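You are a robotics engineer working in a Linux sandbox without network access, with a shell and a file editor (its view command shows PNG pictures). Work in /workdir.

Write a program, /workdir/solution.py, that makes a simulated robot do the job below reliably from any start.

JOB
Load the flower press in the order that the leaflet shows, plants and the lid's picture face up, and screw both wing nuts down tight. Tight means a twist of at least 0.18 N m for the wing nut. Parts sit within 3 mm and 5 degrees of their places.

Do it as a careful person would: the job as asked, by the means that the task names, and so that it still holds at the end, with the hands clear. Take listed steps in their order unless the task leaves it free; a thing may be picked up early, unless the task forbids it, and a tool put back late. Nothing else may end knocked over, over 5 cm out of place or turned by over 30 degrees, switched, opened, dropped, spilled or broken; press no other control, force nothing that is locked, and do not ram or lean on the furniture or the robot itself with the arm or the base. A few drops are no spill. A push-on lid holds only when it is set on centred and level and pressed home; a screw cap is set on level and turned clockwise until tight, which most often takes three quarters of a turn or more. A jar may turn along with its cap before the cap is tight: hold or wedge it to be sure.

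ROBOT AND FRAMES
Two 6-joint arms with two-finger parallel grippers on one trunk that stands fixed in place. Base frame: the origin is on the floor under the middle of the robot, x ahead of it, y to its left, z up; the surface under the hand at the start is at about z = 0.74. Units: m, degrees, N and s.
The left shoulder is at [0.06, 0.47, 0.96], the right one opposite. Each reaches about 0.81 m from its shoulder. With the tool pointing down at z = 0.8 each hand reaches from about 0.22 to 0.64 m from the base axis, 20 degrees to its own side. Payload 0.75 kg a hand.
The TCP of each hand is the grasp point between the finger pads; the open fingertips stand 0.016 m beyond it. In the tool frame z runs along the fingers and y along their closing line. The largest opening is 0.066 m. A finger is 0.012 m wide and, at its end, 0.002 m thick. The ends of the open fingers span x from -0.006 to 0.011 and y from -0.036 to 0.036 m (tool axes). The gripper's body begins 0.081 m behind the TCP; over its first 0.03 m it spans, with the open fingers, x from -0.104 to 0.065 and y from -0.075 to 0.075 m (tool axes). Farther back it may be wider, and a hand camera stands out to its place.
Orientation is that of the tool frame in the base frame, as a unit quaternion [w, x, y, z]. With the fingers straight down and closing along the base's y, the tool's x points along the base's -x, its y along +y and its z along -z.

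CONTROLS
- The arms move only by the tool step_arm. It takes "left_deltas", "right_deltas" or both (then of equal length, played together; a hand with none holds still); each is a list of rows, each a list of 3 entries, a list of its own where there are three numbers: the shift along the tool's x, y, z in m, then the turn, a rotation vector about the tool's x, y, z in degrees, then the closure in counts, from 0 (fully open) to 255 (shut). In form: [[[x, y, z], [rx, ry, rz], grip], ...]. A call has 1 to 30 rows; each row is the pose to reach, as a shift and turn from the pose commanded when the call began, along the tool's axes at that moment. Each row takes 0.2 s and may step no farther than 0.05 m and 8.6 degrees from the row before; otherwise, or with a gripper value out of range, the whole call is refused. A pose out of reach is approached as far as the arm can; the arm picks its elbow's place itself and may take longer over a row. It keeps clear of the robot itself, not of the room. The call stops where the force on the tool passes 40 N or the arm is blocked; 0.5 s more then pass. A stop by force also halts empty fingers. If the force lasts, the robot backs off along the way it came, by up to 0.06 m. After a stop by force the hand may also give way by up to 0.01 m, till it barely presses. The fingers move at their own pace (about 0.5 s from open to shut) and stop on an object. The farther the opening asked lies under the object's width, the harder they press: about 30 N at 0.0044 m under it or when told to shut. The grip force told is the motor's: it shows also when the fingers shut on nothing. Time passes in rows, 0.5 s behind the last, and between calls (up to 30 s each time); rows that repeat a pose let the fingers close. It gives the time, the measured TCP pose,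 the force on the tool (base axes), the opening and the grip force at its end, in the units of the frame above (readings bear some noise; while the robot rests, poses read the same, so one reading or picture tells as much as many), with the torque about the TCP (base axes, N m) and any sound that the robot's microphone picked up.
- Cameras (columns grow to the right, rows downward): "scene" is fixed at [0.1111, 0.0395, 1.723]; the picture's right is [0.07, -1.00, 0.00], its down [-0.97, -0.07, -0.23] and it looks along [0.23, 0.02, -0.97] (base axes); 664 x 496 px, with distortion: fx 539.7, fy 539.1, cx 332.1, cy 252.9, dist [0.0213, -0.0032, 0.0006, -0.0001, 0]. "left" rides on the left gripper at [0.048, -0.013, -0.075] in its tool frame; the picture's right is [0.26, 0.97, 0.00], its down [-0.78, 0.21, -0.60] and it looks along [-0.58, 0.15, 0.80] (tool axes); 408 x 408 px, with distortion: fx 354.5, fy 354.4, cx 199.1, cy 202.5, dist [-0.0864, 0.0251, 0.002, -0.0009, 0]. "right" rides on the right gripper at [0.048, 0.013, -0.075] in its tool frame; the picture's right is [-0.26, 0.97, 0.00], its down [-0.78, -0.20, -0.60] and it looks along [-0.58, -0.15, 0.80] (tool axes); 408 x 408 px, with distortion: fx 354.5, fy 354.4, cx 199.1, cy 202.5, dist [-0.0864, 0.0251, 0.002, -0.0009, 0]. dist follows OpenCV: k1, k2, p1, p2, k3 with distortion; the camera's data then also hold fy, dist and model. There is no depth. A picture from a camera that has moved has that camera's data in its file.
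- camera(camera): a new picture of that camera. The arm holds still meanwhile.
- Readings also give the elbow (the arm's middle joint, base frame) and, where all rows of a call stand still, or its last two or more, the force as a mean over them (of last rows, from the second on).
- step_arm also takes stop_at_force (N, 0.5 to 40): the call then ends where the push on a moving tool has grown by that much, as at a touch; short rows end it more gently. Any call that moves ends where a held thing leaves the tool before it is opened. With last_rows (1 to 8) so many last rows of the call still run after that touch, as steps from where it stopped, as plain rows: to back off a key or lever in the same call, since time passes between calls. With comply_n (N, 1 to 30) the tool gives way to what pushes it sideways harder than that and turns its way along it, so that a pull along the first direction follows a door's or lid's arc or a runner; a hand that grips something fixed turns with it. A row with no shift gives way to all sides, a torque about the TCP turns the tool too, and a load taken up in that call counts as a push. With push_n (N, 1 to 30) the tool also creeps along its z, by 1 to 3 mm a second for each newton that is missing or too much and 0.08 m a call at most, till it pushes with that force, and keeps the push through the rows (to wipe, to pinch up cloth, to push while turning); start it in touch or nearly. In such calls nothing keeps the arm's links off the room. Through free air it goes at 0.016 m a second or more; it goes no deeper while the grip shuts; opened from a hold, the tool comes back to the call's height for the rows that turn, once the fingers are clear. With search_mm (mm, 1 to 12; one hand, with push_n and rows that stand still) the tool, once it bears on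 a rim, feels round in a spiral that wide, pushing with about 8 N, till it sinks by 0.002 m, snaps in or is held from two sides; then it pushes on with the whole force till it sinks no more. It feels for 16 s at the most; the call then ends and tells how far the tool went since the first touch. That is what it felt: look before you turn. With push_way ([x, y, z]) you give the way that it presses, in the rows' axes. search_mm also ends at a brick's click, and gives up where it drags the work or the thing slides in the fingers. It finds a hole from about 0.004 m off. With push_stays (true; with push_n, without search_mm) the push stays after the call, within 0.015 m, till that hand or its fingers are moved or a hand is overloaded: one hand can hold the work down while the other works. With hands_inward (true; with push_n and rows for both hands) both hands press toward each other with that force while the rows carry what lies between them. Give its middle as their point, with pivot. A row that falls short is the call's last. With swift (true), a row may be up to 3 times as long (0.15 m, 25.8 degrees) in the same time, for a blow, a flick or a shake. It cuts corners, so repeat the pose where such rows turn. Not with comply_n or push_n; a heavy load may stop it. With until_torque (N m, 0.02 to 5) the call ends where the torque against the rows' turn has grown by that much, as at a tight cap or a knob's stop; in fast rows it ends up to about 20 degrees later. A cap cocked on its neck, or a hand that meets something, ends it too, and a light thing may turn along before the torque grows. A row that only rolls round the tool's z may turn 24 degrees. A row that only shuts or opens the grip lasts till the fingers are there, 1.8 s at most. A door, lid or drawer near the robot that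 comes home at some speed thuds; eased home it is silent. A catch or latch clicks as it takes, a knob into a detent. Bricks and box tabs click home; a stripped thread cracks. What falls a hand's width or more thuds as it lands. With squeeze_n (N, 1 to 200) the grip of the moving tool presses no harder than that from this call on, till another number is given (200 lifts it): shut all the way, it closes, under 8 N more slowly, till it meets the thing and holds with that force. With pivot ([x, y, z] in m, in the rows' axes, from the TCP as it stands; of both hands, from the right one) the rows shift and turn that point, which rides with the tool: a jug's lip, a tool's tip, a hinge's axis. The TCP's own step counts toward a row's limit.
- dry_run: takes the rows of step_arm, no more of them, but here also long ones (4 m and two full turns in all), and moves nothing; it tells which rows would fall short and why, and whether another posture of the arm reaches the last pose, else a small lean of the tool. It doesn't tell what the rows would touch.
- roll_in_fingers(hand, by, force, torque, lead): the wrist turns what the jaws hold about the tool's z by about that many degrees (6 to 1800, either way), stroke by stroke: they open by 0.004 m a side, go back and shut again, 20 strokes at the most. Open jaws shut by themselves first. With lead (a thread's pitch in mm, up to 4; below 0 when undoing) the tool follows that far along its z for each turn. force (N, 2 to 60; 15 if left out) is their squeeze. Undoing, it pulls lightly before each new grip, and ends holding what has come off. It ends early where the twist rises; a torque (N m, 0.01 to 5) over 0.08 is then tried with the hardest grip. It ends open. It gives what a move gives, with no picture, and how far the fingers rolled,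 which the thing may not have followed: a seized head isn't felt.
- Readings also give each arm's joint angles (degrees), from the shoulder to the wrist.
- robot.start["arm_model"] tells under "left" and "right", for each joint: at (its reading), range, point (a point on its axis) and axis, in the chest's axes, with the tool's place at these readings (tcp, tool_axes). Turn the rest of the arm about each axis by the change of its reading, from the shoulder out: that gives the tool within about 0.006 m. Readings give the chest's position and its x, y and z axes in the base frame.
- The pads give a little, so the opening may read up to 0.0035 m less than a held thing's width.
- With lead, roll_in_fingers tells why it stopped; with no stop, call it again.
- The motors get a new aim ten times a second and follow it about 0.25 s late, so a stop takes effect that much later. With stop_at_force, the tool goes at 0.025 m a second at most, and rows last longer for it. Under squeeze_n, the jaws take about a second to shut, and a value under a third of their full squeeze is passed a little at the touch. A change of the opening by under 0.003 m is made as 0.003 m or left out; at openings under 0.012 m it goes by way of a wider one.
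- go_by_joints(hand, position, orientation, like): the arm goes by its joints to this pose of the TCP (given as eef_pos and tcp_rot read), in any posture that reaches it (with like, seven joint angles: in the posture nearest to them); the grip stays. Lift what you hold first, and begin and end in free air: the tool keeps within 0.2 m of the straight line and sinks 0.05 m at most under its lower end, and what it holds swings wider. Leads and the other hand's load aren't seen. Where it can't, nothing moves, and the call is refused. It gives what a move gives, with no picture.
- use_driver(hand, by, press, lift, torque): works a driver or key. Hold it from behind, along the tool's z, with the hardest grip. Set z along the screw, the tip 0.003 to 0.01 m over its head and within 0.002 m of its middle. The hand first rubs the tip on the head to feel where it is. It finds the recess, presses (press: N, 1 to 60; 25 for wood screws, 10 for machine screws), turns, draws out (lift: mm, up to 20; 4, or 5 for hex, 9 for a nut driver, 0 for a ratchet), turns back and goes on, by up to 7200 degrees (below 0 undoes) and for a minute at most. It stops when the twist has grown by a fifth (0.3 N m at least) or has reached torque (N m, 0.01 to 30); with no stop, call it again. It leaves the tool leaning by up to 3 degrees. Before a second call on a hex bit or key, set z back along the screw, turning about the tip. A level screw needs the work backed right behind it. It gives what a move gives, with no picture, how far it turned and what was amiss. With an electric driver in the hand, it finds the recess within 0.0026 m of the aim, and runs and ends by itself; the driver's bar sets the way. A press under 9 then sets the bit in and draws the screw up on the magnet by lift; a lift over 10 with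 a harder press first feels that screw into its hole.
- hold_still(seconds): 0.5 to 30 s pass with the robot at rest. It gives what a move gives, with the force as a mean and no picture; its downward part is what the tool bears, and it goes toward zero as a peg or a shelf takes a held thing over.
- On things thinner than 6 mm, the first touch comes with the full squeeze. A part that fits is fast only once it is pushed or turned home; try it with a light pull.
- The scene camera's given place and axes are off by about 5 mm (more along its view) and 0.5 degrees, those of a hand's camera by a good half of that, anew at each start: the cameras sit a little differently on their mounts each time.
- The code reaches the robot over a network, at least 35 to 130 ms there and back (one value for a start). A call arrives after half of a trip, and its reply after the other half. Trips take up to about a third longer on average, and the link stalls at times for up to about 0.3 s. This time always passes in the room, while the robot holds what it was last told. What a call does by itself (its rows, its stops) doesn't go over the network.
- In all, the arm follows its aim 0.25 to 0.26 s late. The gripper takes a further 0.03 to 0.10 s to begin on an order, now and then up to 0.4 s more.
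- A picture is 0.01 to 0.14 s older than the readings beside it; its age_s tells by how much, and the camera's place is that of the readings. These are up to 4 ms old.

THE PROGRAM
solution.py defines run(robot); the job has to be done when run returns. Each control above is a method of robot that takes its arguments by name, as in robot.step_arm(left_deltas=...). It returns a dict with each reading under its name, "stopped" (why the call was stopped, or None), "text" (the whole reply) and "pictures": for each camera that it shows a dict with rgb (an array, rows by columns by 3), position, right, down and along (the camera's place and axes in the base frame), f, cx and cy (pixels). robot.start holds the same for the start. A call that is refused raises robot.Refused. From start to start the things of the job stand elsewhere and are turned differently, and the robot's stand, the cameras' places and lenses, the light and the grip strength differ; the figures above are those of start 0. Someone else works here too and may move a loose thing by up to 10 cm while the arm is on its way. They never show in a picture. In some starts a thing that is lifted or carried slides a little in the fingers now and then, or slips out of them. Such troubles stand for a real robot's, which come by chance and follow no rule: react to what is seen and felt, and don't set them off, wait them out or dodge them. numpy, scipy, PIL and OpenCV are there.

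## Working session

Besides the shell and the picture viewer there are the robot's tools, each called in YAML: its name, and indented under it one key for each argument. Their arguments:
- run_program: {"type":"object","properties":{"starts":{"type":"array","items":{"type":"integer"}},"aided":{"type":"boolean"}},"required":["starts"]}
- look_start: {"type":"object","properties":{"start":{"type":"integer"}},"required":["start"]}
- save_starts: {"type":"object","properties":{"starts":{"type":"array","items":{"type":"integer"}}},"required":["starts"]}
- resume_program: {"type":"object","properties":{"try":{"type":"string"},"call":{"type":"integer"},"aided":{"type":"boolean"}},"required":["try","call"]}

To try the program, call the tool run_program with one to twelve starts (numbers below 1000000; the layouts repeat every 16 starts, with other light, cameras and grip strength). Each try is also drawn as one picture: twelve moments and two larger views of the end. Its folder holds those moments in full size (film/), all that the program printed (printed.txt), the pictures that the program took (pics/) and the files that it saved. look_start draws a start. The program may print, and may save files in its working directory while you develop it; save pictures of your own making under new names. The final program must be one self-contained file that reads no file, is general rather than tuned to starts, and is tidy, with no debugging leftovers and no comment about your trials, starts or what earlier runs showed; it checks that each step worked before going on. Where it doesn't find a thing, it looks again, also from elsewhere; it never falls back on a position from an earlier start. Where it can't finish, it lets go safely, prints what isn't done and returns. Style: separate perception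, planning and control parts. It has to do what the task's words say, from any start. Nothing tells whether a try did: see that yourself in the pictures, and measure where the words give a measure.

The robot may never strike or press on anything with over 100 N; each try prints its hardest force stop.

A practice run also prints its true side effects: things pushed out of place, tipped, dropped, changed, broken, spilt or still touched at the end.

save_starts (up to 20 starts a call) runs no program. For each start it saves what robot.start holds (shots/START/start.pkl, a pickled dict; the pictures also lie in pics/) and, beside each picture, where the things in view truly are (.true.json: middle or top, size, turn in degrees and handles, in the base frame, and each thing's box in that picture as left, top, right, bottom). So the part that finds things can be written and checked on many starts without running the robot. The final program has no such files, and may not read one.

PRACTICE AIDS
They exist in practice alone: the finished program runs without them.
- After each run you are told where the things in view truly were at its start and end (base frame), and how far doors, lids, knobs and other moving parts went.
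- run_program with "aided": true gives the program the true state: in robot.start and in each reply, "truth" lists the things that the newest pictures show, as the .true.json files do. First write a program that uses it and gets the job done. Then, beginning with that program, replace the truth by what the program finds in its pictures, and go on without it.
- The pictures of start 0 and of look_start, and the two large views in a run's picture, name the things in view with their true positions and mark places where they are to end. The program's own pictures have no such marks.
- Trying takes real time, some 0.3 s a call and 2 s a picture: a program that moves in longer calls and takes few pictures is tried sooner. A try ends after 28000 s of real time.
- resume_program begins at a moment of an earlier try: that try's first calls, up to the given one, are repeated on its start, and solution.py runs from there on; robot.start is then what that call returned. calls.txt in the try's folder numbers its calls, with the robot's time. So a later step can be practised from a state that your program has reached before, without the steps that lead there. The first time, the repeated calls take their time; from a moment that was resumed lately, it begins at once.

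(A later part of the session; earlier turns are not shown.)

```bash
cd /workdir; cat src/70_control.py
```

```text
# ======================================================================================================
# Control: moving soft arms, and taking pictures
# ======================================================================================================

class Arm:
    """Drives one arm so that its readings come to wanted values, in spite of sag and friction."""

    FRICTION = np.array([0.25, 0.7, 0.45, 0.15, 0.2, 0.25]) * DEG
    SAG = np.array([0, -0.146, -0.18, 0, 0, 0]) * DEG  # for each N m of load
    ROWS = 24

    def __init__(self, rig, side):
        self.rig, self.side, self.hand = rig, side, rig.scene.hands[side]
        self.kinematics = self.hand.kinematics
        self.closure, self.bias = 0, np.zeros(6)
        self.command = self.kinematics.forward(self.hand.q)

    def _lead(self, q, way):
        return self.SAG * self.kinematics.load(q) + self.FRICTION * way + self.bias

    def send(self, poses, **options):
        """One call through these commanded poses."""
        steps = [inverse(self.command) @ pose for pose in poses]
        rows = [[step[:3, 3].round(6).tolist(), np.degrees(rotation_vector(step[:3, :3])).round(4).tolist(),
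                 self.closure] for step in steps]
        reply = self.rig.call("step_arm", **{self.side + "_deltas": rows}, **options)
        self.command = poses[-1]
        if reply["stopped"]:
            self.command, self.bias = self.kinematics.forward(self.hand.q), np.zeros(6)
            raise Stopped("the %s arm was %s" % (self.side, reply["stopped"]))
        if "out of reach" in reply["text"]:
            self.command = self.kinematics.forward(self.hand.q + self._lead(self.hand.q, 0))
            raise Trouble("the %s arm fell short of a pose" % self.side)

    def play(self, poses, **options):
        """Go through commanded poses, with steps put in where they lie far apart, and come to rest."""
        rows, before = [], self.command
        for pose in poses:
            step = twist_to(pose, before)
            count = int(max(np.linalg.norm(step[:3]) / 0.045, np.linalg.norm(step[3:]) / (8 * DEG))) + 1
            rows += [nudged(before, step * i / count) for i in range(1, count + 1)]
            before = pose
        rows.append(before)
        for first in range(0, len(rows), self.ROWS):
            self.send(rows[first:first + self.ROWS], **options)

    def follow(self, path, learn=True, **options):
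        """Go through postures, and learn from where the arm comes to rest.

        A joint that has to turn is led by its friction; one that has not is left slack, so that it sticks.
        """
        poses, before, way = [], self.hand.q, np.zeros(6)
        for q in path:
            way = np.clip(way + (q - before) / (0.02 * DEG), -1, 1)
            poses.append(self.kinematics.forward(q + self._lead(q, way)))
            before = q
        self.play(poses, **options)
        if learn:
            short = np.clip(before - self.hand.q, -3 * DEG, 3 * DEG)
            self.bias += np.where(np.abs(short) > self.FRICTION, 0.8, 0.45) * short

    def sweep(self, stops):
        """Go to postures in turn, with all joints turning evenly."""
        path, start = [], self.hand.q
        for end in stops:
            length = np.linalg.norm(self.kinematics.forward(end)[:3, 3] - self.kinematics.forward(start)[:3, 3])
            path += list(between(start, end, eased(2 + max(length / 0.025, np.linalg.norm(end - start) / (5 * DEG)))))
            start = end
        self.follow(path)

    def travel(self, goal):
        """Go to a posture by a free way."""
        self.sweep(Room(self.rig.scene, self.side).route(goal))

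    def postures(self, tools):
        path = [self.hand.posture(tool, margin=-1.0) for tool in tools]
        if any(q is None for q in path):
            raise Trouble("the %s arm cannot reach" % self.side)
        return path

    def go_to(self, tool):
        """Take the tool to a true pose by a free way."""
        self.travel(self.postures([tool])[0])

    def move(self, tool, pace=0.008):
        """Take the tool straight to a true pose, by about pace metres a row."""
        start = self.hand.pose()
        step = twist_to(tool, start)
        count = 1 + max(np.linalg.norm(step[:3]) / pace, np.linalg.norm(step[3:]) / (4 * DEG))
        self.follow(self.postures([nudged(start, step * share) for share in eased(count)]))

    def settle(self, tool, within=1.2 * MM):
        """Go slowly to a true pose nearby, and again while friction leaves the tool short of it."""
        for _ in range(4):
            self.move(tool, 0.003)
            error = twist_to(tool, self.hand.pose())
            if np.linalg.norm(error[:3]) < within and np.linalg.norm(error[3:]) < 2 * DEG:
                return

    def rise(self, height=0.05):
        """Take the tool up, and toward the shoulder as far as its reach asks for that."""
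        tool = self.hand.pose()
        inward = unit((self.kinematics.shoulder - tool[:3, 3]) * [1, 1, 0])
        goals = [frame(origin=height * (UP + share * inward)) @ tool for share in (0, 0.1, 0.3, 0.6)]
        self.move(next((goal for goal in goals if self.hand.posture(goal, margin=-0.5) is not None), goals[-1]))

    def swing(self, angle, end, rate, push=0.0, **options):
        """Turn the tool clockwise about the upright through the fingertips, while they go to an end point.

        With a push, the tool is told to stand that much lower than it can.
        """
        start, end = raised(self.hand.pose(), -push), end - push * UP
        pivot, count = apply(start, FINGERTIP), int(abs(angle) / rate) + 1
        self.follow(self.postures([frame(origin=pivot + (end - pivot) * share) @ turn(z=-angle * share)
                                   @ frame(origin=-pivot) @ start for share in np.arange(1, count + 1) / count]),
                    learn=False, **options)

    def roll(self, angle):
        """Turn the command clockwise about the upright through the fingertips, and come to rest."""
        pivot = apply(self.command, FINGERTIP)
        axis = self.as_commanded(np.r_[0, 0, 0, -UP])[3:]
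        self.send([frame(origin=pivot) @ turn(*axis * angle) @ frame(origin=-pivot) @ self.command] * 3)

    def twist(self):
        """The torque with which the work resists a clockwise turn, the wrist's friction included."""
        return self.rig.reply[self.side + "_ft_torque"][2]

    def as_commanded(self, twist):
        """The change of the command that truly moves the tool by this twist."""
        q = self.hand.q
        true = self.kinematics.jacobian(self.hand.true_joints(q))
        return self.kinematics.jacobian(q) @ np.linalg.solve(true, twist)

    def slide(self, offset, pace=0.004, **options):
        """Shift the command without turning it, which disturbs the arm least."""
        step = np.r_[self.as_commanded(np.r_[offset, 0, 0, 0])[:3], 0, 0, 0]
        self.play([nudged(self.command, step * share) for share in eased(1 + np.linalg.norm(offset) / pace)], **options)

    def way_down(self, tool=None):
        """The step for each unit of height on the line along which the tool is lowered, and the directions out from
        the shoulder and across. The line slants, so that every big joint has to turn and none of them sticks."""
        outward = unit(((self.command if tool is None else tool)[:3, 3] - self.kinematics.shoulder) * [1, 1, 0])
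        return UP - 0.3 * outward, outward, np.cross(UP, outward)

    def off_aim(self, misses):
        """How badly some points miss their places, as a share of what friction lets be expected."""
        line, outward, across = self.way_down()
        level = misses - np.outer(misses[:, 2], line)
        return max(np.hypot(level @ outward / 0.75, level @ across / 0.5).max(), np.abs(misses[:, 2]).max() / 1.7) / MM

    def home_in(self, tool, points):
        """Come down the slanted line onto a true pose, until some points of the tool frame stand at their places.

        Friction leaves the joints the same way behind after the same approach, so each approach corrects the last.
        """
        line, _, across = self.way_down()
        approach = [0.020 * line + aside * across for aside in (0.007, 0.007, 0.002)]
        approach += [height * line for height in np.linspace(0.020, 0, 6)]
        for attempt in range(8):
            error = twist_to(tool, self.hand.pose())
            misses = apply(tool, points) - apply(self.hand.pose(), points)
            if attempt and self.off_aim(misses) < 0.7 + 0.1 * attempt:
                return
            askew = self.off_aim(misses - misses.mean(0)) > 0.65 or np.linalg.norm(error[3:]) > 1.5 * DEG
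            change = self.as_commanded(error) if askew else self.as_commanded(np.r_[misses.mean(0), 0, 0, 0])
            change *= np.repeat([1, askew], 3) * (1.0 if np.abs(misses).max() > 1.5 * MM else 0.6)
            start, goal = raised(self.command, 0.012), nudged(self.command, change)
            if askew:
                self.play([start, raised(goal, 0.016)])
            self.play([raised(goal, 0.016) if askew else start] + [frame(origin=offset) @ goal for offset in approach])

    def set_gap(self, gap, squeeze=200):
        """Open or shut the fingers; with a gap of 0 they hold what they meet with this force."""
        self.closure = int(np.clip(round((OPEN_GAP - gap) / (0.2615 * MM)), 0, 255))
        self.send([self.command] * 3, squeeze_n=squeeze)


def eased(count):
    """Shares of a way, for about that many rows that start and end gently."""
    shares = np.arange(1, int(count) + 1) / int(count)
    return shares * shares * (3 - 2 * shares)


class Rig:
    """The robot: passes calls on and keeps the scene's hands in step with the readings."""

    def __init__(self, robot):
        self.robot, self.scene, self.reply = robot, Scene(robot.start), robot.start
        self.arms = {side: Arm(self, side) for side in SIDES}

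    def call(self, name, **arguments):
        try:
            self.reply = getattr(self.robot, name)(**arguments)
        except self.robot.Refused as refusal:
            raise Trouble("%s was refused: %s" % (name, refusal))
        for side, hand in self.scene.hands.items():
            hand.moved_to(hand.kinematics.read(self.reply, side), self.reply[side + "_finger_gap"])
        return self.reply

    def view(self, name):
        return View(self.robot.camera(camera=name)["pictures"][name], self.scene.cameras[name])

    def look(self, name, **options):
        return self.scene.register(self.view(name), **options)
```

```bash
cd /workdir; cat src/80_skills.py
```

```text
# ======================================================================================================
# Control II: skills, each of which looks whether it has worked
# ======================================================================================================

SQUEEZE = {"card": 7, "pansy": 4, "fern": 4, "lid": 30, "nut": 15, "hardest": 200}  # N
NUDGE = spread((1.5, 1.5, 0.05), (0.05, 0.05, 0.8))  # how far a lying thing may move unseen
SLIP = spread(1.2, 2)  # and a held one
STILL = np.zeros(6)
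HOVER = 0.0035  # how high over the bolts' tips a thing is aimed
TRIALS = np.array([(0, 0), (0, 0), (0, -0.7), (0, 0.7), (-0.7, 0), (0.7, 0)]) * MM  # and how far off them


class Worker:
    """Looks around, and takes things up and puts them down."""

    def __init__(self, robot):
        self.rig = Rig(robot)
        self.scene, self.arms = self.rig.scene, self.rig.arms
        self.origins = {}  # for each hand that holds something, the tool's pose at which it may let go

    def watch(self, cameras, doubts):
        self.scene.follow([self.rig.view(name) for name in cameras], doubts)

    def park(self, side):
        goal = parking_posture(self.scene, side)
        if np.abs(goal - self.arms[side].hand.q).max() > 4 * DEG:
            self.arms[side].travel(goal)

    def face(self, side, points, distances, elevations, liking=None):
        """Bring a hand's camera to a place from which it sees some points. Tells whether there is such a place."""
        goal = viewpoint(Room(self.scene, side), points, distances, elevations, liking)
        if goal is not None:
            self.arms[side].travel(goal)
        return goal is not None

    def find_kit(self):
        """Look for the kit from the scene camera, and else from the hands."""
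        for camera in ("scene",) + SIDES:
            if camera in SIDES:
                self.face(camera, ring(0.3, 12, BOARD_Z) + [*WORK_MIDDLE, 0], (0.45, 0.5, 0.55), (55, 65, 75))
            view = self.rig.view(camera)
            if self.scene.find_kit(view):
                self.scene.find_resting_plates(self.scene.sight(view))
            if camera in SIDES:
                self.park(camera)
            if self.scene.board:
                return
        raise Trouble("the flower press is not to be seen")

    def survey(self, scatter=0.0):
        """Find everything afresh, from several places; scatter shifts these places at random."""
        scene, sights = self.scene, []

        def look(camera):
            view = self.rig.view(camera)
            if scene.register(view) or not scene.vague(view.camera):
                sights.append(scene.sight(view))

        for side in SIDES:
            self.park(side)
        if not scene.board:
            self.find_kit()
        look("scene")
        for side in SIDES:
            for points, distances, elevations in survey_views(scene, side, scatter):
                if self.face(side, points, distances, elevations):
                    look(side)
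            self.park(side)
        if not scene.find_press(sights):
            raise Trouble("the press is not to be seen")
        if len(scene.stack) < len(LEAFLET_ORDER):
            scene.find_plates(sights)
        scene.find_nuts(sights)

    def examine(self, nut):
        """Look at a nut closely, from two sides."""
        spot = apply(nut.pose(), NUT.middle)
        side = min(SIDES, key=lambda side: self.scene.hands[side].distance(spot))
        self.park(OTHER[side])
        sights = []

        def apart(camera):
            return sum(-0.5 * abs(np.arccos(camera[:3, 2] @ sight.to_camera[2, :3] * 0.999) - 0.8) for sight in sights)

        for elevations in ((35, 45), (45, 60, 75)):
            if (self.face(side, spot + ring(0.02, 8), (0.17, 0.21, 0.26), elevations, apart)
                    or self.face(side, spot + ring(0.02, 8), (0.3, 0.36), (35, 50, 65), apart)):
                view = self.rig.view(side)
                self.scene.register(view, without=[nut])
                sights.append(self.scene.sight(view))
        self.scene.examine_nut(nut, sights)
        self.rig.look(side)

    def review_press(self, side):
        """Stand back and find the press again, which may have turned or slid."""
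        scene = self.scene
        self.face(side, apply(scene.base.pose(), BASE.rim), (0.26, 0.32, 0.38), (45, 60))
        views = [self.rig.view(camera) for camera in (side, "scene")]
        for view in views:
            scene.register(view, without=scene.press())
        if not scene.find_press([scene.sight(view) for view in views]):
            raise Trouble("the press is not where it was")

    def reach_for(self, thing, grip):
        """Bring the open fingers around a thing, looking at it on the way down."""
        arm, moving = self.arms[grip.side], self.scene.base if thing.holder else thing
        self.park(OTHER[grip.side])
        arm.go_to(raised(thing.pose() @ grip.tool, 0.045))
        arm.set_gap(min(grip.width + LEEWAY, OPEN_GAP))
        self.watch([grip.side, "scene"], {moving: NUDGE})
        arm.move(raised(thing.pose() @ grip.tool, 0.020))
        self.watch([grip.side], {moving: 0.3 * NUDGE})
        arm.move(raised(thing.pose() @ grip.tool, 0.005), 0.004)
        arm.settle(thing.pose() @ grip.tool)
        self.rig.look(grip.side)

    def clasp(self, grip, squeeze):
        self.origins[grip.side] = self.arms[grip.side].hand.pose()
        self.arms[grip.side].set_gap(0, squeeze)
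        self.check_hold(grip)

    def check_hold(self, grip):
        if abs(self.arms[grip.side].hand.gap - grip.width) > 0.004:
            raise Trouble("the %s hand does not hold what it should" % grip.side)

    def let_go(self, grip):
        self.arms[grip.side].set_gap(min(grip.width + 0.016, OPEN_GAP))
        self.origins.pop(grip.side, None)

    def take(self, thing, grip):
        """Lift a loose thing, and see how it sits in the fingers."""
        arm = self.arms[grip.side]
        self.reach_for(thing, grip)
        self.clasp(grip, SQUEEZE[thing.kind])
        thing.put(thing.pose(), spread(2, 6) if thing.kind == "nut" else spread(1.5, 2), arm.hand)
        self.rig.look(grip.side)
        arm.rise(0.045)
        self.check_hold(grip)
        self.watch([grip.side], {thing: SLIP})

    def set_down(self, thing, grip):
        """Lower a held thing until it touches the floor at its goal, and leave it there."""
        arm = self.arms[grip.side]
        arm.go_to(raised(grip.goal @ inverse(thing.local()), 0.04))
        self.check_hold(grip)
        self.watch([grip.side], {thing: SLIP})
        tool = raised(grip.goal @ inverse(thing.local()), MM)
        arm.move(raised(tool, 0.008))
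        arm.settle(tool, 2 * MM)
        self.let_go(grip)
        thing.put(grip.goal, spread(3, 10) if thing.kind == "nut" else spread((2, 2, 0.3), (0.3, 0.2, 1.5)))
        arm.rise()
        arm.set_gap(OPEN_GAP)

    def hold_over_bolts(self, thing, grip, place, bores):
        """Bring the bores of a held thing to just above the bolts, on the line down, while the other hand watches.

        The place is the thing's pose in the base's frame when it is level with the bolts' tips.
        """
        scene, arm, cameras = self.scene, self.arms[grip.side], [grip.side, OTHER[grip.side]]

        def tool(height):
            level = scene.base.pose() @ place @ inverse(thing.local())
            line, outward, _ = arm.way_down(level)
            return frame(origin=height * line - 0.3 * MM * outward) @ level

        if np.linalg.norm((tool(0) - arm.hand.pose())[:3, 3]) > 0.035:
            arm.go_to(tool(0.024))
            if not self.face(cameras[1], *watching_view(thing, scene.base.pose() @ place)):
                raise Trouble("the bolts cannot be watched")
        self.check_hold(grip)
        self.watch(cameras, {scene.base: NUDGE, thing: SLIP})
        arm.move(tool(HOVER + 0.003), 0.005)
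        for attempt in range(6):
            arm.home_in(tool(HOVER), apply(thing.local(), bores))
            self.watch(cameras, {thing: 0.25 * SLIP})
            misses = apply(thing.pose(), bores) - apply(tool(HOVER) @ thing.local(), bores)
            if arm.off_aim(misses) < 1.15 + 0.15 * attempt:
                return
        raise Trouble("the %s does not come to rest over the bolts" % thing.kind)

    def thread(self, thing, grip, place, bores, depth, gone_on):
        """Lower the bores of a held thing by a depth over the bolts' tips, and try again until their offsets from
        the tips tell that it has gone on. Gives these offsets."""
        scene, arm = self.scene, self.arms[grip.side]

        def offsets():
            return apply(inverse(scene.base.pose()) @ thing.pose(), bores) - apply(place, bores)

        for x, y in TRIALS:
            self.hold_over_bolts(thing, grip, shift(x, y) @ place, bores)
            arm.slide(-(depth + offsets()[:, 2].mean()) * arm.way_down()[0], 0.003)
            self.watch([grip.side, OTHER[grip.side]], {thing: SLIP, scene.base: 0.4 * NUDGE})
            if gone_on(offsets()):
                return offsets()
            arm.play([frame(origin=0.008 * arm.way_down()[0]) @ raised(arm.command, rise) for rise in (0, 0.012)])
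        raise Trouble("the %s does not go onto the bolts" % thing.kind)

    def recover(self):
        """Put back whatever is in the hands, open them and take them up."""
        for side, arm in self.arms.items():
            origin = self.origins.pop(side, None)
            steps = [arm.rise, lambda: arm.go_to(raised(origin, 0.04)), lambda: arm.move(raised(origin, 0.002), 0.004)]
            away = origin is not None and np.linalg.norm((origin - arm.hand.pose())[:3, 3]) > 0.008
            opened = arm.hand.gap + 0.016 if arm.hand.gap > 0.003 else 0.0
            steps = steps * bool(away and opened) + [lambda: arm.set_gap(opened), arm.rise, lambda: arm.set_gap(OPEN_GAP)]
            for step in steps:
                try:
                    step()
                except Trouble as trouble:
                    print("While letting go:", trouble)
            self.scene.pieces = [thing for thing in self.scene.pieces if thing.holder is not arm.hand]
```

```bash
cd /workdir; cat src/90_job.py
```

```text
# ======================================================================================================
# The job
# ======================================================================================================

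PITCH = 0.001
SNUG = 0.1  # the growth of the twist, in N m, at which a nut has come down
TIGHT = 0.29  # the twist beyond that of free running to which a nut is tightened; the job asks for 0.18
LAST_ROLL = -90 * DEG  # the wrist's roll at the end of a stroke
AWKWARD = 4.5  # the cost of a grip from which on a hand-over by way of a lay-by is considered
PATIENCE = 6  # so many mishaps in a row are borne


class Job(Worker):
    """Loads the press and closes it, one checked step at a time."""

    def __init__(self, robot):
        super().__init__(robot)
        self.turning, self.examined = None, set()
        self.running_twist = {side: [0.06] for side in SIDES}

    def left_to_do(self):
        """What is not done yet, in the leaflet's order."""
        scene = self.scene
        steps = ["put on the %s" % kind for kind in LEAFLET_ORDER[len(scene.stack):]]
        steps += ["tighten the %s wing nut" % SIDES[bolt] for bolt in (0, 1) if not self.is_tight(bolt)]
        return steps + ["put the press back in its place"] * bool(scene.board and not self.press_at(np.eye(4)))

    def is_tight(self, bolt):
        return bool(self.scene.tight) and self.scene.nut_on(bolt) in self.scene.tight

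    def press_at(self, place):
        off = inverse(self.scene.kit() @ place) @ self.scene.base.pose()
        return np.linalg.norm(off[:2, 3]) < 1.6 * MM and abs(heading(off)) < 1.5 * DEG

    def work(self):
        """Go on until all is done. After a mishap: let go, look around afresh, and carry on from there."""
        mishaps = []
        while mishaps[-PATIENCE:] != [self.left_to_do()] * PATIENCE:
            try:
                self.examined.clear()
                self.survey(scatter=0.04 * bool(mishaps))
                for _ in range(40):
                    if not self.left_to_do():
                        return
                    self.step()
                raise Trouble("the work does not get on")
            except Trouble as trouble:
                print("Trying again, as", trouble)
                mishaps.append(self.left_to_do())
                self.recover()

    def step(self):
        if len(self.scene.stack) < len(LEAFLET_ORDER):
            self.step_plates()
        elif len(self.scene.tight) < 2:
            self.step_nuts()
        else:
            self.slide_press(np.eye(4))

    # ---------------------------------------------------------------------------------------------- plates

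    def step_plates(self):
        """Load the next plate, or clear the way for it, or move it to where it is easier to load from."""
        scene, kind = self.scene, LEAFLET_ORDER[len(self.scene.stack)]
        on_press = intruders(scene, BASE, scene.top().pose())
        if on_press and on_press[-1].kind == kind and scene.seat(on_press[-1]):
            return None
        plates = [plate for plate in on_press or scene.loose(kind) if plate.kind == kind]
        free = [plate for plate in plates if not intruders(scene, plate.shape, plate.pose())]
        grips = {plate: plan_load(scene, plate) for plate in free}
        costs = {plate: grip.cost if grip else UNLOADABLE for plate, grip in grips.items()}
        plate = min(free, key=costs.get, default=None)
        if plate and costs[plate] > AWKWARD and self.put_aside(plate, costs[plate]):
            return self.survey()
        if plate and grips[plate]:
            return self.load(grips[plate], plate)
        in_the_way = [thing for plate in plates for thing in intruders(scene, plate.shape, plate.pose(), 0.015)]
        askew = [plate for plate in scene.loose(*PLATES) if not on_rest(scene, plate)]
        for thing in on_press + in_the_way + sorted(askew, key=lambda plate: -plate.pose()[2, 3]):
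            if self.put_aside(thing):
                return self.survey()
        raise Trouble("the %s is %s" % (kind, "out of reach" if plates else "not to be seen"))

    def put_aside(self, thing, limit=np.inf):
        """Move a thing to a free place. Tells whether there is a way to do so that costs less than a limit."""
        if thing.kind == "nut":
            self.examine(thing)
            return self.move_nut(thing, SIDES[0])
        grip = None if intruders(self.scene, thing.shape, thing.pose()) else plan_put_aside(self.scene, thing)
        if not grip or grip.cost >= limit:
            return False
        self.take(thing, grip)
        self.set_down(thing, grip)
        return True

    def load(self, grip, plate):
        """Thread a plate onto the bolts and leave it on the stack."""
        scene, arm, cameras = self.scene, self.arms[grip.side], [OTHER[grip.side], grip.side]
        seat, fall = inverse(scene.base.pose()) @ grip.goal, BOLT_Z - BASE_Z - scene.stack_height()
        self.take(plate, grip)
        offsets = self.thread(plate, grip, raised(seat, fall), HOLES, 0.004,
                              lambda at: at[:, 2].max() < -1.2 * MM and np.abs(at[:, :2]).max() < 2.2 * MM)
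        room_for_fingers = max(-apply(grip.tool, FINGERTIP)[2] - plate.shape.thickness + 0.003, 0.002)
        arm.slide(min(room_for_fingers - fall - offsets[:, 2].mean(), 0) * UP, 0.003)
        self.let_go(grip)
        plate.put(scene.base.pose() @ seat, SEATED, scene.base)
        arm.rise()
        self.watch(cameras, {plate: STILL, scene.base: NUDGE})
        if not scene.seat(plate):
            raise Trouble("the %s does not lie flat on the stack" % plate.kind)

    # ------------------------------------------------------------------------------------------------ nuts

    def step_nuts(self):
        """Stand the loose nuts up for their bolts; then put the next one on and screw it down."""
        scene = self.scene
        self.turning = self.turning or plan_turning(scene)
        for nut in scene.loose("nut"):
            if nut not in self.examined:
                self.examined.add(nut)
                return self.examine(nut)
        bare = [bolt for bolt in (0, 1) if not scene.nut_on(bolt)]
        if len(scene.loose("nut")) < len(bare):
            raise Trouble("a wing nut is not to be seen")
        nuts = dict(zip(bare, match_nuts(scene, [self.turning[bolt][0] for bolt in bare])))
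        for bolt, nut in nuts.items():
            if not plan_nut_pick(scene, nut, self.turning[bolt][0]):
                if not self.move_nut(nut, self.turning[bolt][0]):
                    raise Trouble("a wing nut is out of reach")
                return None
        bolt = next(bolt for bolt in sorted((0, 1), key=lambda bolt: bolt in bare) if not self.is_tight(bolt))
        side, place = self.turning[bolt]
        if bolt_reach(scene, bolt, side, scene.base.pose()) > TURNING_REACH + 0.005:
            return self.slide_press(place)
        if bolt in bare:
            self.start_nut(nuts[bolt], bolt, side)
        return self.screw_down(bolt, side)

    def move_nut(self, nut, turner):
        """One pick and place toward having a nut upright for the hand that is to turn it. Tells if there is one."""
        grip = plan_nut_move(self.scene, nut, turner)
        if grip:
            self.take(nut, grip)
            room = Room(self.scene, grip.side, other_arm=False)
            goals = upright_goals(room, turner, 28) if slant(grip.goal) < 45 * DEG else [(0, grip.goal)]
            grip = next(set_downs(room, [Grip(grip.side, inverse(nut.local()), None, grip.width)], goals), None)
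            if not grip:
                raise Trouble("a wing nut has turned in the fingers")
            self.set_down(nut, grip)
            self.examined.discard(nut)
        return bool(grip)

    def start_nut(self, nut, bolt, side):
        """Put a nut on its bolt, and turn it under a light push until the thread has taken."""
        scene, arm, grip = self.scene, self.arms[side], plan_nut_pick(self.scene, nut, side)
        self.take(nut, grip)
        self.thread(nut, grip, plan_nut_start(scene, nut, bolt, side), np.zeros((1, 3)), 0.0025,
                    lambda at: np.linalg.norm(at[0, :2]) < 1.3 * MM)
        self.park(OTHER[side])
        arm.swing(arm.hand.q[5] - LAST_ROLL, apply(arm.hand.pose(), FINGERTIP) - PITCH / 2 * UP, 4 * DEG, push=0.004)
        self.check_hold(grip)
        pose = nut.pose()
        self.let_go(grip)
        scene.mount(nut, bolt, pose)

    def grip_wings(self, nut, side):
        """Bring the open fingers around the wings of a nut on its bolt, with the wrist wound back."""
        arm = self.arms[side]
        grip = plan_wound_grip(self.scene, nut, side)
        if np.linalg.norm(apply(arm.hand.pose(), FINGERTIP) - nut.pose()[:3, 3]) > 0.015:
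            self.reach_for(nut, grip)
        else:
            self.watch([side], {self.scene.base: 1.5 * NUDGE, nut: STILL})
            goal = nut.pose() @ grip.tool
            arm.swing(arm.hand.q[5] - arm.postures([goal])[0][5], apply(goal, FINGERTIP), 7 * DEG)
        self.watch([side], {self.scene.base: 0.3 * NUDGE, nut: STILL})
        error = twist_to(nut.pose() @ grip.tool, arm.hand.pose())
        if np.linalg.norm(error[:3]) > 1.5 * MM or abs(error[5]) > 3 * DEG:
            arm.settle(nut.pose() @ grip.tool)
        return grip

    def screw_down(self, bolt, side):
        """Turn a nut down stroke by stroke until it is tight."""
        scene, arm, nut = self.scene, self.arms[side], self.scene.nut_on(bolt)
        for _ in range(24):
            grip = self.grip_wings(nut, side)
            self.clasp(grip, SQUEEZE["nut"])
            in_hand = inverse(arm.hand.pose()) @ nut.pose()
            tight = self.stroke(side) and self.tighten(grip)
            self.check_hold(grip)
            pose = arm.hand.pose() @ in_hand
            self.let_go(grip)
            pose[2, 3] = nut.pose()[2, 3] - PITCH / 2
            scene.mount(nut, bolt, pose)
            if tight:
                arm.rise()
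                arm.set_gap(OPEN_GAP)
                self.review_press(side)
                scene.mount(nut, bolt, pose)
                self.watch([side], {nut: spread((0, 0, 1), (0, 0, 3))})
                if nut.local()[2, 3] > scene.stack_height() + 2 * MM:
                    raise Trouble("the nut binds before it is down")
                return scene.tight.append(nut)
        raise Trouble("the nut does not get tight")

    def stroke(self, side):
        """Turn the held nut as far as the wrist goes. Tells whether it has begun to resist."""
        arm = self.arms[side]
        try:
            arm.swing(arm.hand.q[5] - LAST_ROLL, apply(arm.hand.pose(), FINGERTIP) - PITCH / 2 * UP, 4 * DEG,
                      until_torque=SNUG)
        except Stopped:
            return True
        self.running_twist[side].append(arm.twist())
        return arm.twist() > np.median(self.running_twist[side]) + SNUG

    def tighten(self, grip):
        """Turn the held nut on in small steps, with the hardest grip. Tells whether the twist was reached."""
        arm = self.arms[grip.side]
        arm.set_gap(0, SQUEEZE["hardest"])
        free, gap, twists = np.median(self.running_twist[grip.side]), arm.hand.gap, [0.0]
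        while arm.hand.q[5] > -160 * DEG and arm.hand.gap > gap - 0.5 * MM and len(twists) < 40:
            arm.roll(4 * DEG)
            twists.append(arm.twist() - free)
            if np.mean(twists[-2:]) > TIGHT:
                return True
        return False

    def slide_press(self, place):
        """Take the press by its lid and slide it toward a place in the kit's frame, straightening it first."""
        scene, lid = self.scene, self.scene.stack[-1]
        grip = plan_slide(scene, scene.kit() @ place)
        if not grip:
            raise Trouble("the press is out of reach")
        arm = self.arms[grip.side]
        self.reach_for(lid, grip)
        self.clasp(grip, SQUEEZE["lid"])
        self.origins.pop(grip.side)
        x, y = apply(inverse(scene.kit()), scene.base.pose()[:3, 3])[:2]
        straight, end = scene.kit() @ shift(x, np.clip(y, -LANE, LANE)), grip.goal @ inverse(lid.local())
        tool = inverse(scene.base.pose()) @ arm.hand.pose()
        for pose in (straight, end):
            arm.move(raised(pose @ tool, MM), 0.005)
            scene.move_press(arm.hand.pose() @ inverse(tool), 3)
        arm.settle(end @ tool, 0.8 * MM)
        scene.move_press(arm.hand.pose() @ inverse(tool), 2)
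        self.let_go(grip)
        arm.rise()
        self.review_press(grip.side)


def run(robot):
    job = Job(robot)
    job.work()
    for side in SIDES:
        try:
            job.park(side)
        except Trouble as trouble:
            print("While clearing the hands:", trouble)
    left = job.left_to_do()
    print("Not done: %s." % "; ".join(left) if left else "The press is loaded and both wing nuts are tight.")
```

```bash
cd /workdir; cat src/57_plan_nuts.py src/55_plan_plates.py
```

```text
# ======================================================================================================
# Planning III: how to stand a nut up, which hand turns it, and where the press stands for that
# ======================================================================================================

WINGS_WIDTH, HUB_WIDTH, LEEWAY = 0.040, 0.012, 0.010
TURNING_REACH = 0.575  # up to here, seen from above, a hand works well straight down
FINGER_ROOM = np.array([(x, y, 0) for x in (-0.031, 0.031) for y in (-0.011, 0, 0.011)])  # around an upright nut
LANE = 0.030  # so far the press can slide toward either row of rests


def pad_margin(points):
    """How far points of the tool frame lie inside the rim of the finger pads."""
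    back = FINGERTIP[2] - points[..., 2]
    return np.minimum(back, 0.00575 + 0.18 * back - np.abs(points[..., 0] - FINGERTIP[0]))


def tool_axes(closing, lean):
    along = rotation(closing * lean) @ unit(closing * closing[2] - UP)
    return np.c_[np.cross(closing, along), closing, along]


def tip_grip(room, pose, axes):
    """A tool pose that closes on both wing tips of a nut, as well inside the pads as the floor lets it."""
    tips, across = apply(pose, NUT.TIPS), unit(np.cross(axes[:, 1], UP))
    down = unit(axes[:, 1] * axes[2, 1] - UP)
    offsets = np.array([a * across + d * down for a in range(-8, 9) for d in np.arange(0, 9, 0.25)]) * MM
    origins = tips.mean(0) - axes @ FINGERTIP + offsets
    ends = [(x, side * (WINGS_WIDTH / 2 + y), 0.016) for x in (-0.002, 0.0095) for side in (-1, 1)
            for y in (0, LEEWAY / 2 + 0.002)]
    corners = (origins[:, None] + ends @ axes.T).reshape(-1, 3)
    clear = (corners[:, 2] - floor(room.slabs, corners, MM)).reshape(len(origins), -1).min(1) > 0.3 * MM
    margins = np.where(clear, pad_margin((tips - origins[:, None]) @ axes).min(1), -1)
    best = (np.minimum(margins, 0.0055) - 0.01 * np.linalg.norm(offsets, axis=1)).argmax()
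    return frame(axes, origins[best]), margins[best]


def workable(room, tool, width):
    """The cost of working at a tool pose with the fingers a little wider than this, or None if that cannot be."""
    postures = working_postures(room.hand, tool, 0.04)
    if postures and room.fits(postures[0], width + LEEWAY, 0.1 * MM) and room.fits(postures[1], width + LEEWAY):
        return 0.5 * room.hand.kinematics.strain(postures[0]) + (slant(tool @ DOWN) / (35 * DEG)) ** 2
    return None


def wing_grips(room, pose):
    """Workable grips on a nut's wing tips."""
    grips, wings = [], pose[:3, 0]
    slope = np.arcsin(wings[2])
    slopes = {slope - np.clip(slope, -ease, ease) for ease in (0, 7 * DEG, 14 * DEG)} if abs(slope) > 4 * DEG else {0}
    for sign, lean in itertools.product((1, -1), range(-54, 55, 6)):
        closings = [sign * (np.cos(s) * unit(wings * [1, 1, 0]) + np.sin(s) * UP) for s in slopes]
        tool, margin = max((tip_grip(room, pose, tool_axes(c, lean * DEG)) for c in closings), key=lambda g: g[1])
        cost = workable(room, tool, WINGS_WIDTH) if margin > -0.3 * MM else None
        if cost is not None:
            grips.append(Grip(room.side, inverse(pose) @ tool, None, WINGS_WIDTH, cost + 2 / (1 + margin / MM)))
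    return grips


def hub_grips(room, pose):
    """Workable grips on a nut's hub: on its flanks if it stands; if it lies, on its two ends above the wings."""
    standing = slant(pose) < 10 * DEG
    closing, width = (pose[:3, 1], HUB_WIDTH + 0.004) if standing else (pose[:3, 2], HUB_WIDTH)
    grips = []
    for sign, lean in itertools.product((1, -1), range(-40, 41, 10)) if abs(closing[2]) < 0.55 else ():
        axes = tool_axes(sign * closing, lean * DEG)
        fingertip = apply(pose, (0, 0, HUB_WIDTH / 2)) + (0.001 if standing else -0.003) * axes[:, 2]
        tool = frame(axes, fingertip - axes @ FINGERTIP)
        cost = workable(room, tool, width)
        if cost is not None and (standing or abs(axes[:, 0] @ pose[:3, 1]) < 0.35):
            grips.append(Grip(room.side, inverse(pose) @ tool, None, width, cost + 4))
    return grips


def free_spots(room):
    """Level places, beside the lane of the press, where a nut has room around it."""
    others = [thing.pose()[:3, 3] for thing in room.scene.loose("nut") if thing not in room.ignore]
    spots = []
    for x, y in itertools.product((-0.2, -0.14, -0.085, 0, 0.085, 0.14, 0.2), (-0.21, -0.175, -0.131, -0.087)):
        around = apply(room.scene.kit(), np.r_[[[x, y, 0]], ring(0.0125, 8) + [x, y, 0]])
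        heights = floor(room.slabs, around)
        level = np.ptp(heights) < 0.5 * MM and heights[0] < REST_Z + 0.5 * MM
        if level and floor(room.slabs, around, 0.008).max() < heights[0] + 0.5 * MM:
            spot = np.r_[around[0, :2], heights[0]]
            if all(np.linalg.norm(other - spot) > 0.06 for other in others):
                spots.append(spot)
    return spots


def resting_on(spot, attitude):
    """The pose of a nut in this attitude that just touches the floor, with its middle over a spot."""
    middle = attitude[:3, :3] @ NUT.middle
    return frame(attitude[:3, :3], spot - [middle[0], middle[1], apply(attitude, NUT.corners)[:, 2].min()])


def upright_goals(room, turner, most):
    """Upright poses for a nut, each with its cost; best are those in reach of the hand that is to turn it.

    A nut that leans a little drops onto its foot, so leans of up to most degrees are allowed.
    """
    goals = []
    for spot in free_spots(room):
        reach, narrow = room.scene.hands[turner].distance(spot), spot[2] > BOARD_Z + MM
        cost = 2 * abs(reach - 0.42) + (3 + 20 * (reach - TURNING_REACH)) * (reach > TURNING_REACH - 0.015)
        for yaw in np.arange(0, 360, 15) * DEG:
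            if floor(room.slabs, spot + apply(turn(z=yaw), FINGER_ROOM)).max() < spot[2] + 3 * MM:
                goals += [(cost + (lean / (8 if narrow else 12)) ** 2 + narrow,
                           resting_on(spot, turn(z=yaw) @ turn(x=lean * DEG))) for lean in range(-most, most + 1, 7)]
    return goals


def lying_goals(room, turner):
    """Poses of a nut lying on its hub, each with its cost; best point their wings to the hand that is to turn it."""
    goals, hand = [], room.scene.hands[turner]
    for spot, yaw in itertools.product(free_spots(room), range(0, 360, 30)):
        pose = resting_on(spot, turn(z=yaw * DEG) @ turn(x=90 * DEG))
        toward = pose[:3, 2] @ unit((hand.kinematics.shoulder - spot) * [1, 1, 0])
        if spot[2] < BOARD_Z + MM:
            goals.append((6 * abs(hand.distance(spot) - 0.48) + 1 - toward, pose))
    return goals


def set_downs(room, grips, goals):
    """For each goal that can be reached, the cheapest of some grips on a nut with that goal; the cheapest first."""
    costs, poses = np.array([cost for cost, _ in goals]), np.array([pose for _, pose in goals]).reshape(-1, 4, 4)
    palm, arm, pairs = np.vstack([solid.corners for solid in PALM]), room.hand.kinematics, []
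    for grip in grips:
        tools = poses @ grip.tool
        corners = palm @ tools[:, :3, :3].transpose(0, 2, 1) + tools[:, None, :3, 3]
        wrists = tools[:, :3, :3] @ arm.wrist_in_tool + tools[:, :3, 3]
        hopeful = ((corners[..., 2].min(1) > TABLE_Z + 0.005) & (TRUNK[0][0].distance(corners).min(1) > 0)
                   & (np.linalg.norm(wrists - arm.shoulder, axis=1) < arm.upper + arm.fore))
        leans = np.arccos(np.clip(-tools[:, 2, 2], -1, 1))
        pairs += [(grip.cost + costs[i] + (leans[i] / (35 * DEG)) ** 2, grip, i) for i in np.flatnonzero(hopeful)]
    reached = set()
    for cost, grip, i in sorted(pairs, key=lambda pair: pair[0]):
        tool = raised(poses[i] @ grip.tool, MM)
        if i not in reached and room.hand.posture(tool, margin=1.0) is not None \
                and workable(room, tool, grip.width) is not None:
            reached.add(i)
            yield Grip(room.side, grip.tool, poses[i], grip.width, cost)


def plan_nut_move(scene, nut, turner):
    """The next pick and place on the way to having a nut upright for the hand that is to turn it, or None.

    A nut that cannot be stood up well from where it lies is first laid where, and how, it can.
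    """
    rooms = [Room(scene, side, ignore=[nut], other_arm=False) for side in SIDES]

    def moves(pose, goals):
        return heapq.merge(*[set_downs(room, wing_grips(room, pose) + hub_grips(room, pose), goals) for room in rooms],
                           key=lambda grip: grip.cost)

    upright = upright_goals(rooms[0], turner, 21)
    direct = next(moves(nut.pose(), upright), None)
    for grip in () if direct else itertools.islice(moves(nut.pose(), lying_goals(rooms[0], turner)), 30):
        spot = np.r_[apply(grip.goal, NUT.middle)[:2], apply(grip.goal, NUT.corners)[:, 2].min()]
        at_rest = [resting_on(spot, frame(grip.goal[:3, :3]) @ turn(x=6 * DEG) @ turn(z=roll * DEG)) for roll in (11, -11)]
        if all(next(moves(pose, upright), None) for pose in at_rest):
            return grip
    return direct or next(moves(nut.pose(), upright_goals(rooms[0], turner, 28)), None)


def turning_grips(side):
    """The two grips from straight above on the wing tips of an upright nut."""
    return [Grip(side, shift(z=0.005) @ turn(z=yaw) @ DOWN @ frame(origin=-FINGERTIP), width=WINGS_WIDTH)
            for yaw in (np.pi / 2, -np.pi / 2)]


def plan_nut_pick(scene, nut, side):
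    """The grip with which a hand takes a loose nut to a bolt; None unless it stands upright beside the lane."""
    room, pose = Room(scene, side, ignore=[nut], other_arm=False), nut.pose()
    if slant(pose) > 6 * DEG or abs(apply(inverse(scene.kit()), pose[:3, 3])[1]) < 0.075:
        return None
    costs = [(workable(room, pose @ grip.tool, grip.width), grip) for grip in turning_grips(side)]
    return min((entry for entry in costs if entry[0] is not None), key=lambda entry: entry[0], default=(0, None))[1]


def match_nuts(scene, sides):
    """Loose nuts for these hands to turn, one each: ready ones if there are any, else the nearest."""
    def cost(nuts):
        return sum(scene.hands[side].distance(nut.pose()[:3, 3]) + (not plan_nut_pick(scene, nut, side))
                   for side, nut in zip(sides, nuts))

    return min(itertools.permutations(scene.loose("nut"), len(sides)), key=cost)


def plan_nut_start(scene, nut, bolt, side):
    """The pose of a held nut on a bolt's tip, in the base's frame, at which the wrist is wound well back."""
    def cost(place):
        q = scene.hands[side].posture(scene.base.pose() @ place @ inverse(nut.local()))
        return np.inf if q is None else abs(q[5] - 135 * DEG)

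    return min((shift(*HOLES[bolt, :2], BOLT_Z - BASE_Z) @ turn(z=yaw * DEG) for yaw in range(0, 360, 10)), key=cost)


def plan_wound_grip(scene, nut, side):
    """The grip on a nut that leaves the wrist the longer stroke."""
    def roll(grip):
        q = scene.hands[side].posture(nut.pose() @ grip.tool)
        return -np.inf if q is None else q[5]

    return max(turning_grips(side), key=roll)


def bolt_reach(scene, bolt, side, base):
    return scene.hands[side].distance(apply(base, HOLES[bolt]))


def plan_turning(scene):
    """For each bolt the hand that turns its nut, and the place in the kit's frame where the press stands meanwhile."""
    places = sorted((shift(x, y) for x in np.arange(-13, 14) * 0.01 for y in (0, -LANE / 2, -LANE)),
                    key=lambda place: np.linalg.norm(place[:3, 3]))

    def excess(bolt, side, place):
        slid = place is not places[0]
        return max(bolt_reach(scene, bolt, side, scene.kit() @ place) - TURNING_REACH + 0.015 * slid, 0)

    def cost(bolts, side, place):
        return np.linalg.norm(place[:3, 3]) + 20 * sum(excess(bolt, side, place) for bolt in bolts)

    options = list(itertools.product(SIDES, places))
    apart = [min(options, key=lambda option: cost([bolt], *option)) for bolt in (0, 1)]
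    return [min(options, key=lambda option: cost([0, 1], *option))] * 2 if apart[0][0] == apart[1][0] else apart


def plan_slide(scene, goal):
    """A grip on the lid that slides the press toward a pose, as far as one hand can, or None."""
    lid, start = scene.stack[-1], scene.base.pose()
    for share in (1, 0.5):
        end = nudged(start, twist_to(goal, start) * [share, share, 0, 0, 0, 1])
        grip = plan_carry(scene, lid, [(0, end @ lid.local())], ignore=[scene.base] + scene.stack)
        if grip:
            return grip
    return None


# ======================================================================================================
# Planning II: which plate to move, where to, and how to hold it
# ======================================================================================================

UNLOADABLE = 50.0  # the cost of a place from which no hand can load a plate


class Grip:
    """A way to hold a thing: the hand, the tool's pose in the thing's frame, where the thing is to go, its width."""

    def __init__(self, side, tool, goal=None, width=PLATE_WIDTH, cost=0.0):
        self.side, self.tool, self.goal, self.width, self.cost = side, tool, goal, width, cost


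@functools.lru_cache(None)
def plate_grips(shape, care):
    """Tool poses across a plate's width, each with its cost, the cheapest first.

    A lean or a place off the middle gives reach, and costs the more, the more care the plate needs at its goal.
    """
    thick, grips = shape.thickness > 0.008, []
    depths = [(0.010, 0), (0.007, 1), (0.004, 4)] if thick else [
        (shape.thickness + extra, cost) for extra, cost in ((0.004, 0), (0.002, 1.5), (-0.0002, 5))]
    for lean, offset, half_turn, (depth, cost) in itertools.product(range(-56, 57, 8), range(-75, 76, 15),
                                                                    (0, np.pi), depths):
        tip = shift(offset * MM, 0, 0.0058 * abs(np.sin(lean * DEG)) - depth)
        grips.append((cost + care * ((lean / 28) ** 2 + (offset / (22 if thick else 45)) ** 2),
                      tip @ turn(y=lean * DEG) @ turn(z=half_turn) @ DOWN @ frame(origin=-FINGERTIP)))
    return sorted(grips, key=lambda grip: grip[0])


def working_postures(hand, tool, height=0.05):
    """The postures at a pose and above it, or None if one of them is out of reach."""
    low = hand.posture(tool, margin=0.6)
    high = None if low is None else hand.posture(raised(tool, height), margin=0.0)
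    return None if high is None else (low, high)


def plan_carry(scene, plate, goals, start=None, ignore=(), care=1.0):
    """The best grip with which one hand takes a plate to one of the goals, or None. Each goal comes with a cost."""
    best, least, start = None, np.inf, plate.pose() if start is None else start
    rooms = [Room(scene, side, ignore=[plate, *ignore], other_arm=False) for side in SIDES]
    for (cost, tool), room in itertools.product(plate_grips(plate.shape, care), rooms):
        if not goals or cost + min(extra for extra, _ in goals) > least:
            break
        picking, strain = working_postures(room.hand, start @ tool), room.hand.kinematics.strain
        on_surface = plate.kind != "lid" and apply(tool, FINGERTIP)[2] > -plate.shape.thickness
        placings = [(working_postures(room.hand, raised(goal @ tool, 0.004)), goal, cost + extra)
                    for extra, goal in goals if picking and cost + extra < least]
        placings = [(total + 0.5 * strain(picking[0]) + (0.5 + care) * strain(placing[0]), placing[0], goal)
                    for placing, goal, total in placings if placing]
        placings = sorted((entry for entry in placings if entry[0] < least), key=lambda entry: entry[0])
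        if placings and room.fits(picking[0], OPEN_GAP, -0.7 * MM if on_surface else MM) \
                and room.fits(picking[1], OPEN_GAP):
            for total, q, goal in placings:
                if total < least and room.fits(q, OPEN_GAP, 0):
                    best, least = Grip(room.side, tool, goal, cost=total), total
    return best


def plan_load(scene, plate, start=None):
    """The grip that takes a plate onto the stack. Blotters keep their direction; cards and the lid have none."""
    seat = scene.base.pose() @ shift(z=scene.stack_height() + plate.shape.thickness)
    return plan_carry(scene, plate, [(0, seat)] + [(0, seat @ turn(z=np.pi))] * (plate.kind in ("card", "lid")), start)


def intruders(scene, shape, pose, margin=0.0):
    """The loose things that stand over the top face of a slab or a margin around it, the highest first."""
    found = []
    for thing in scene.loose("nut", *PLATES):
        points = apply(inverse(pose) @ thing.pose(), thing.shape.rim)
        over = np.all(np.abs(points[:, :2]) < np.array([shape.length, shape.width]) / 2 + margin, 1)
        if np.any(points[over, 2] > MM):
            found.append(thing)
    return sorted(found, key=lambda thing: -thing.pose()[2, 3])


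def on_rest(scene, plate):
    """Whether a plate lies squarely on one of the rests."""
    offs = [inverse(scene.kit() @ place) @ plate.pose() for place in REST_PLACES]
    return any(np.abs(off[:2, 3]).max() < 0.012 and abs(off[0, 0]) > np.cos(8 * DEG)
               and abs(off[2, 3] - plate.shape.thickness) < 1.5 * MM for off in offs)


def lay_bys(scene, plate):
    """Free level poses in which a plate can wait, each with its cost.

    They lie on a rest or across two; the lid, which is thick enough to be taken from there, may lie on the table.
    """
    places = [(0, place) for place in REST_PLACES] + [(0.5, shift(0, *place[1:3, 3])) for place in REST_PLACES[:3]]
    places += [(1.5, shift(x, y, TABLE_Z - BASE_Z) @ turn(z=np.pi / 2))
               for x in (-0.29, 0.29) for y in (-0.11, -0.03) if plate.kind == "lid"]
    all_seen = len(scene.loose(*PLATES)) + len(scene.stack) == len(LEAFLET_ORDER)
    for cost, place in places:
        spot = scene.kit() @ place
        there = np.linalg.norm((spot - plate.pose())[:2, 3]) < 0.01 and slant(plate.pose()) < DEG
        press = apply(inverse(spot) @ scene.base.pose(), BASE.rim)
        taken = set(intruders(scene, plate.shape, raised(spot, -0.012), 0.008)) - ({plate} if all_seen else set())
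        if not (there or taken or np.all(np.abs(press[:, :2]) < (0.095, 0.042), 1).any()):
            yield cost, spot @ shift(z=plate.shape.thickness)


def plan_put_aside(scene, plate):
    """The grip that takes a plate to a lay-by, or None. Its cost includes that of loading the plate from there."""
    goals = []
    for (cost, pose), half_turn in itertools.product(lay_bys(scene, plate), (0, np.pi)):
        onward = plan_load(scene, plate, pose @ turn(z=half_turn))
        goals.append((cost + (onward.cost if onward else UNLOADABLE), pose @ turn(z=half_turn)))
    return plan_carry(scene, plate, goals, care=0.4)
```

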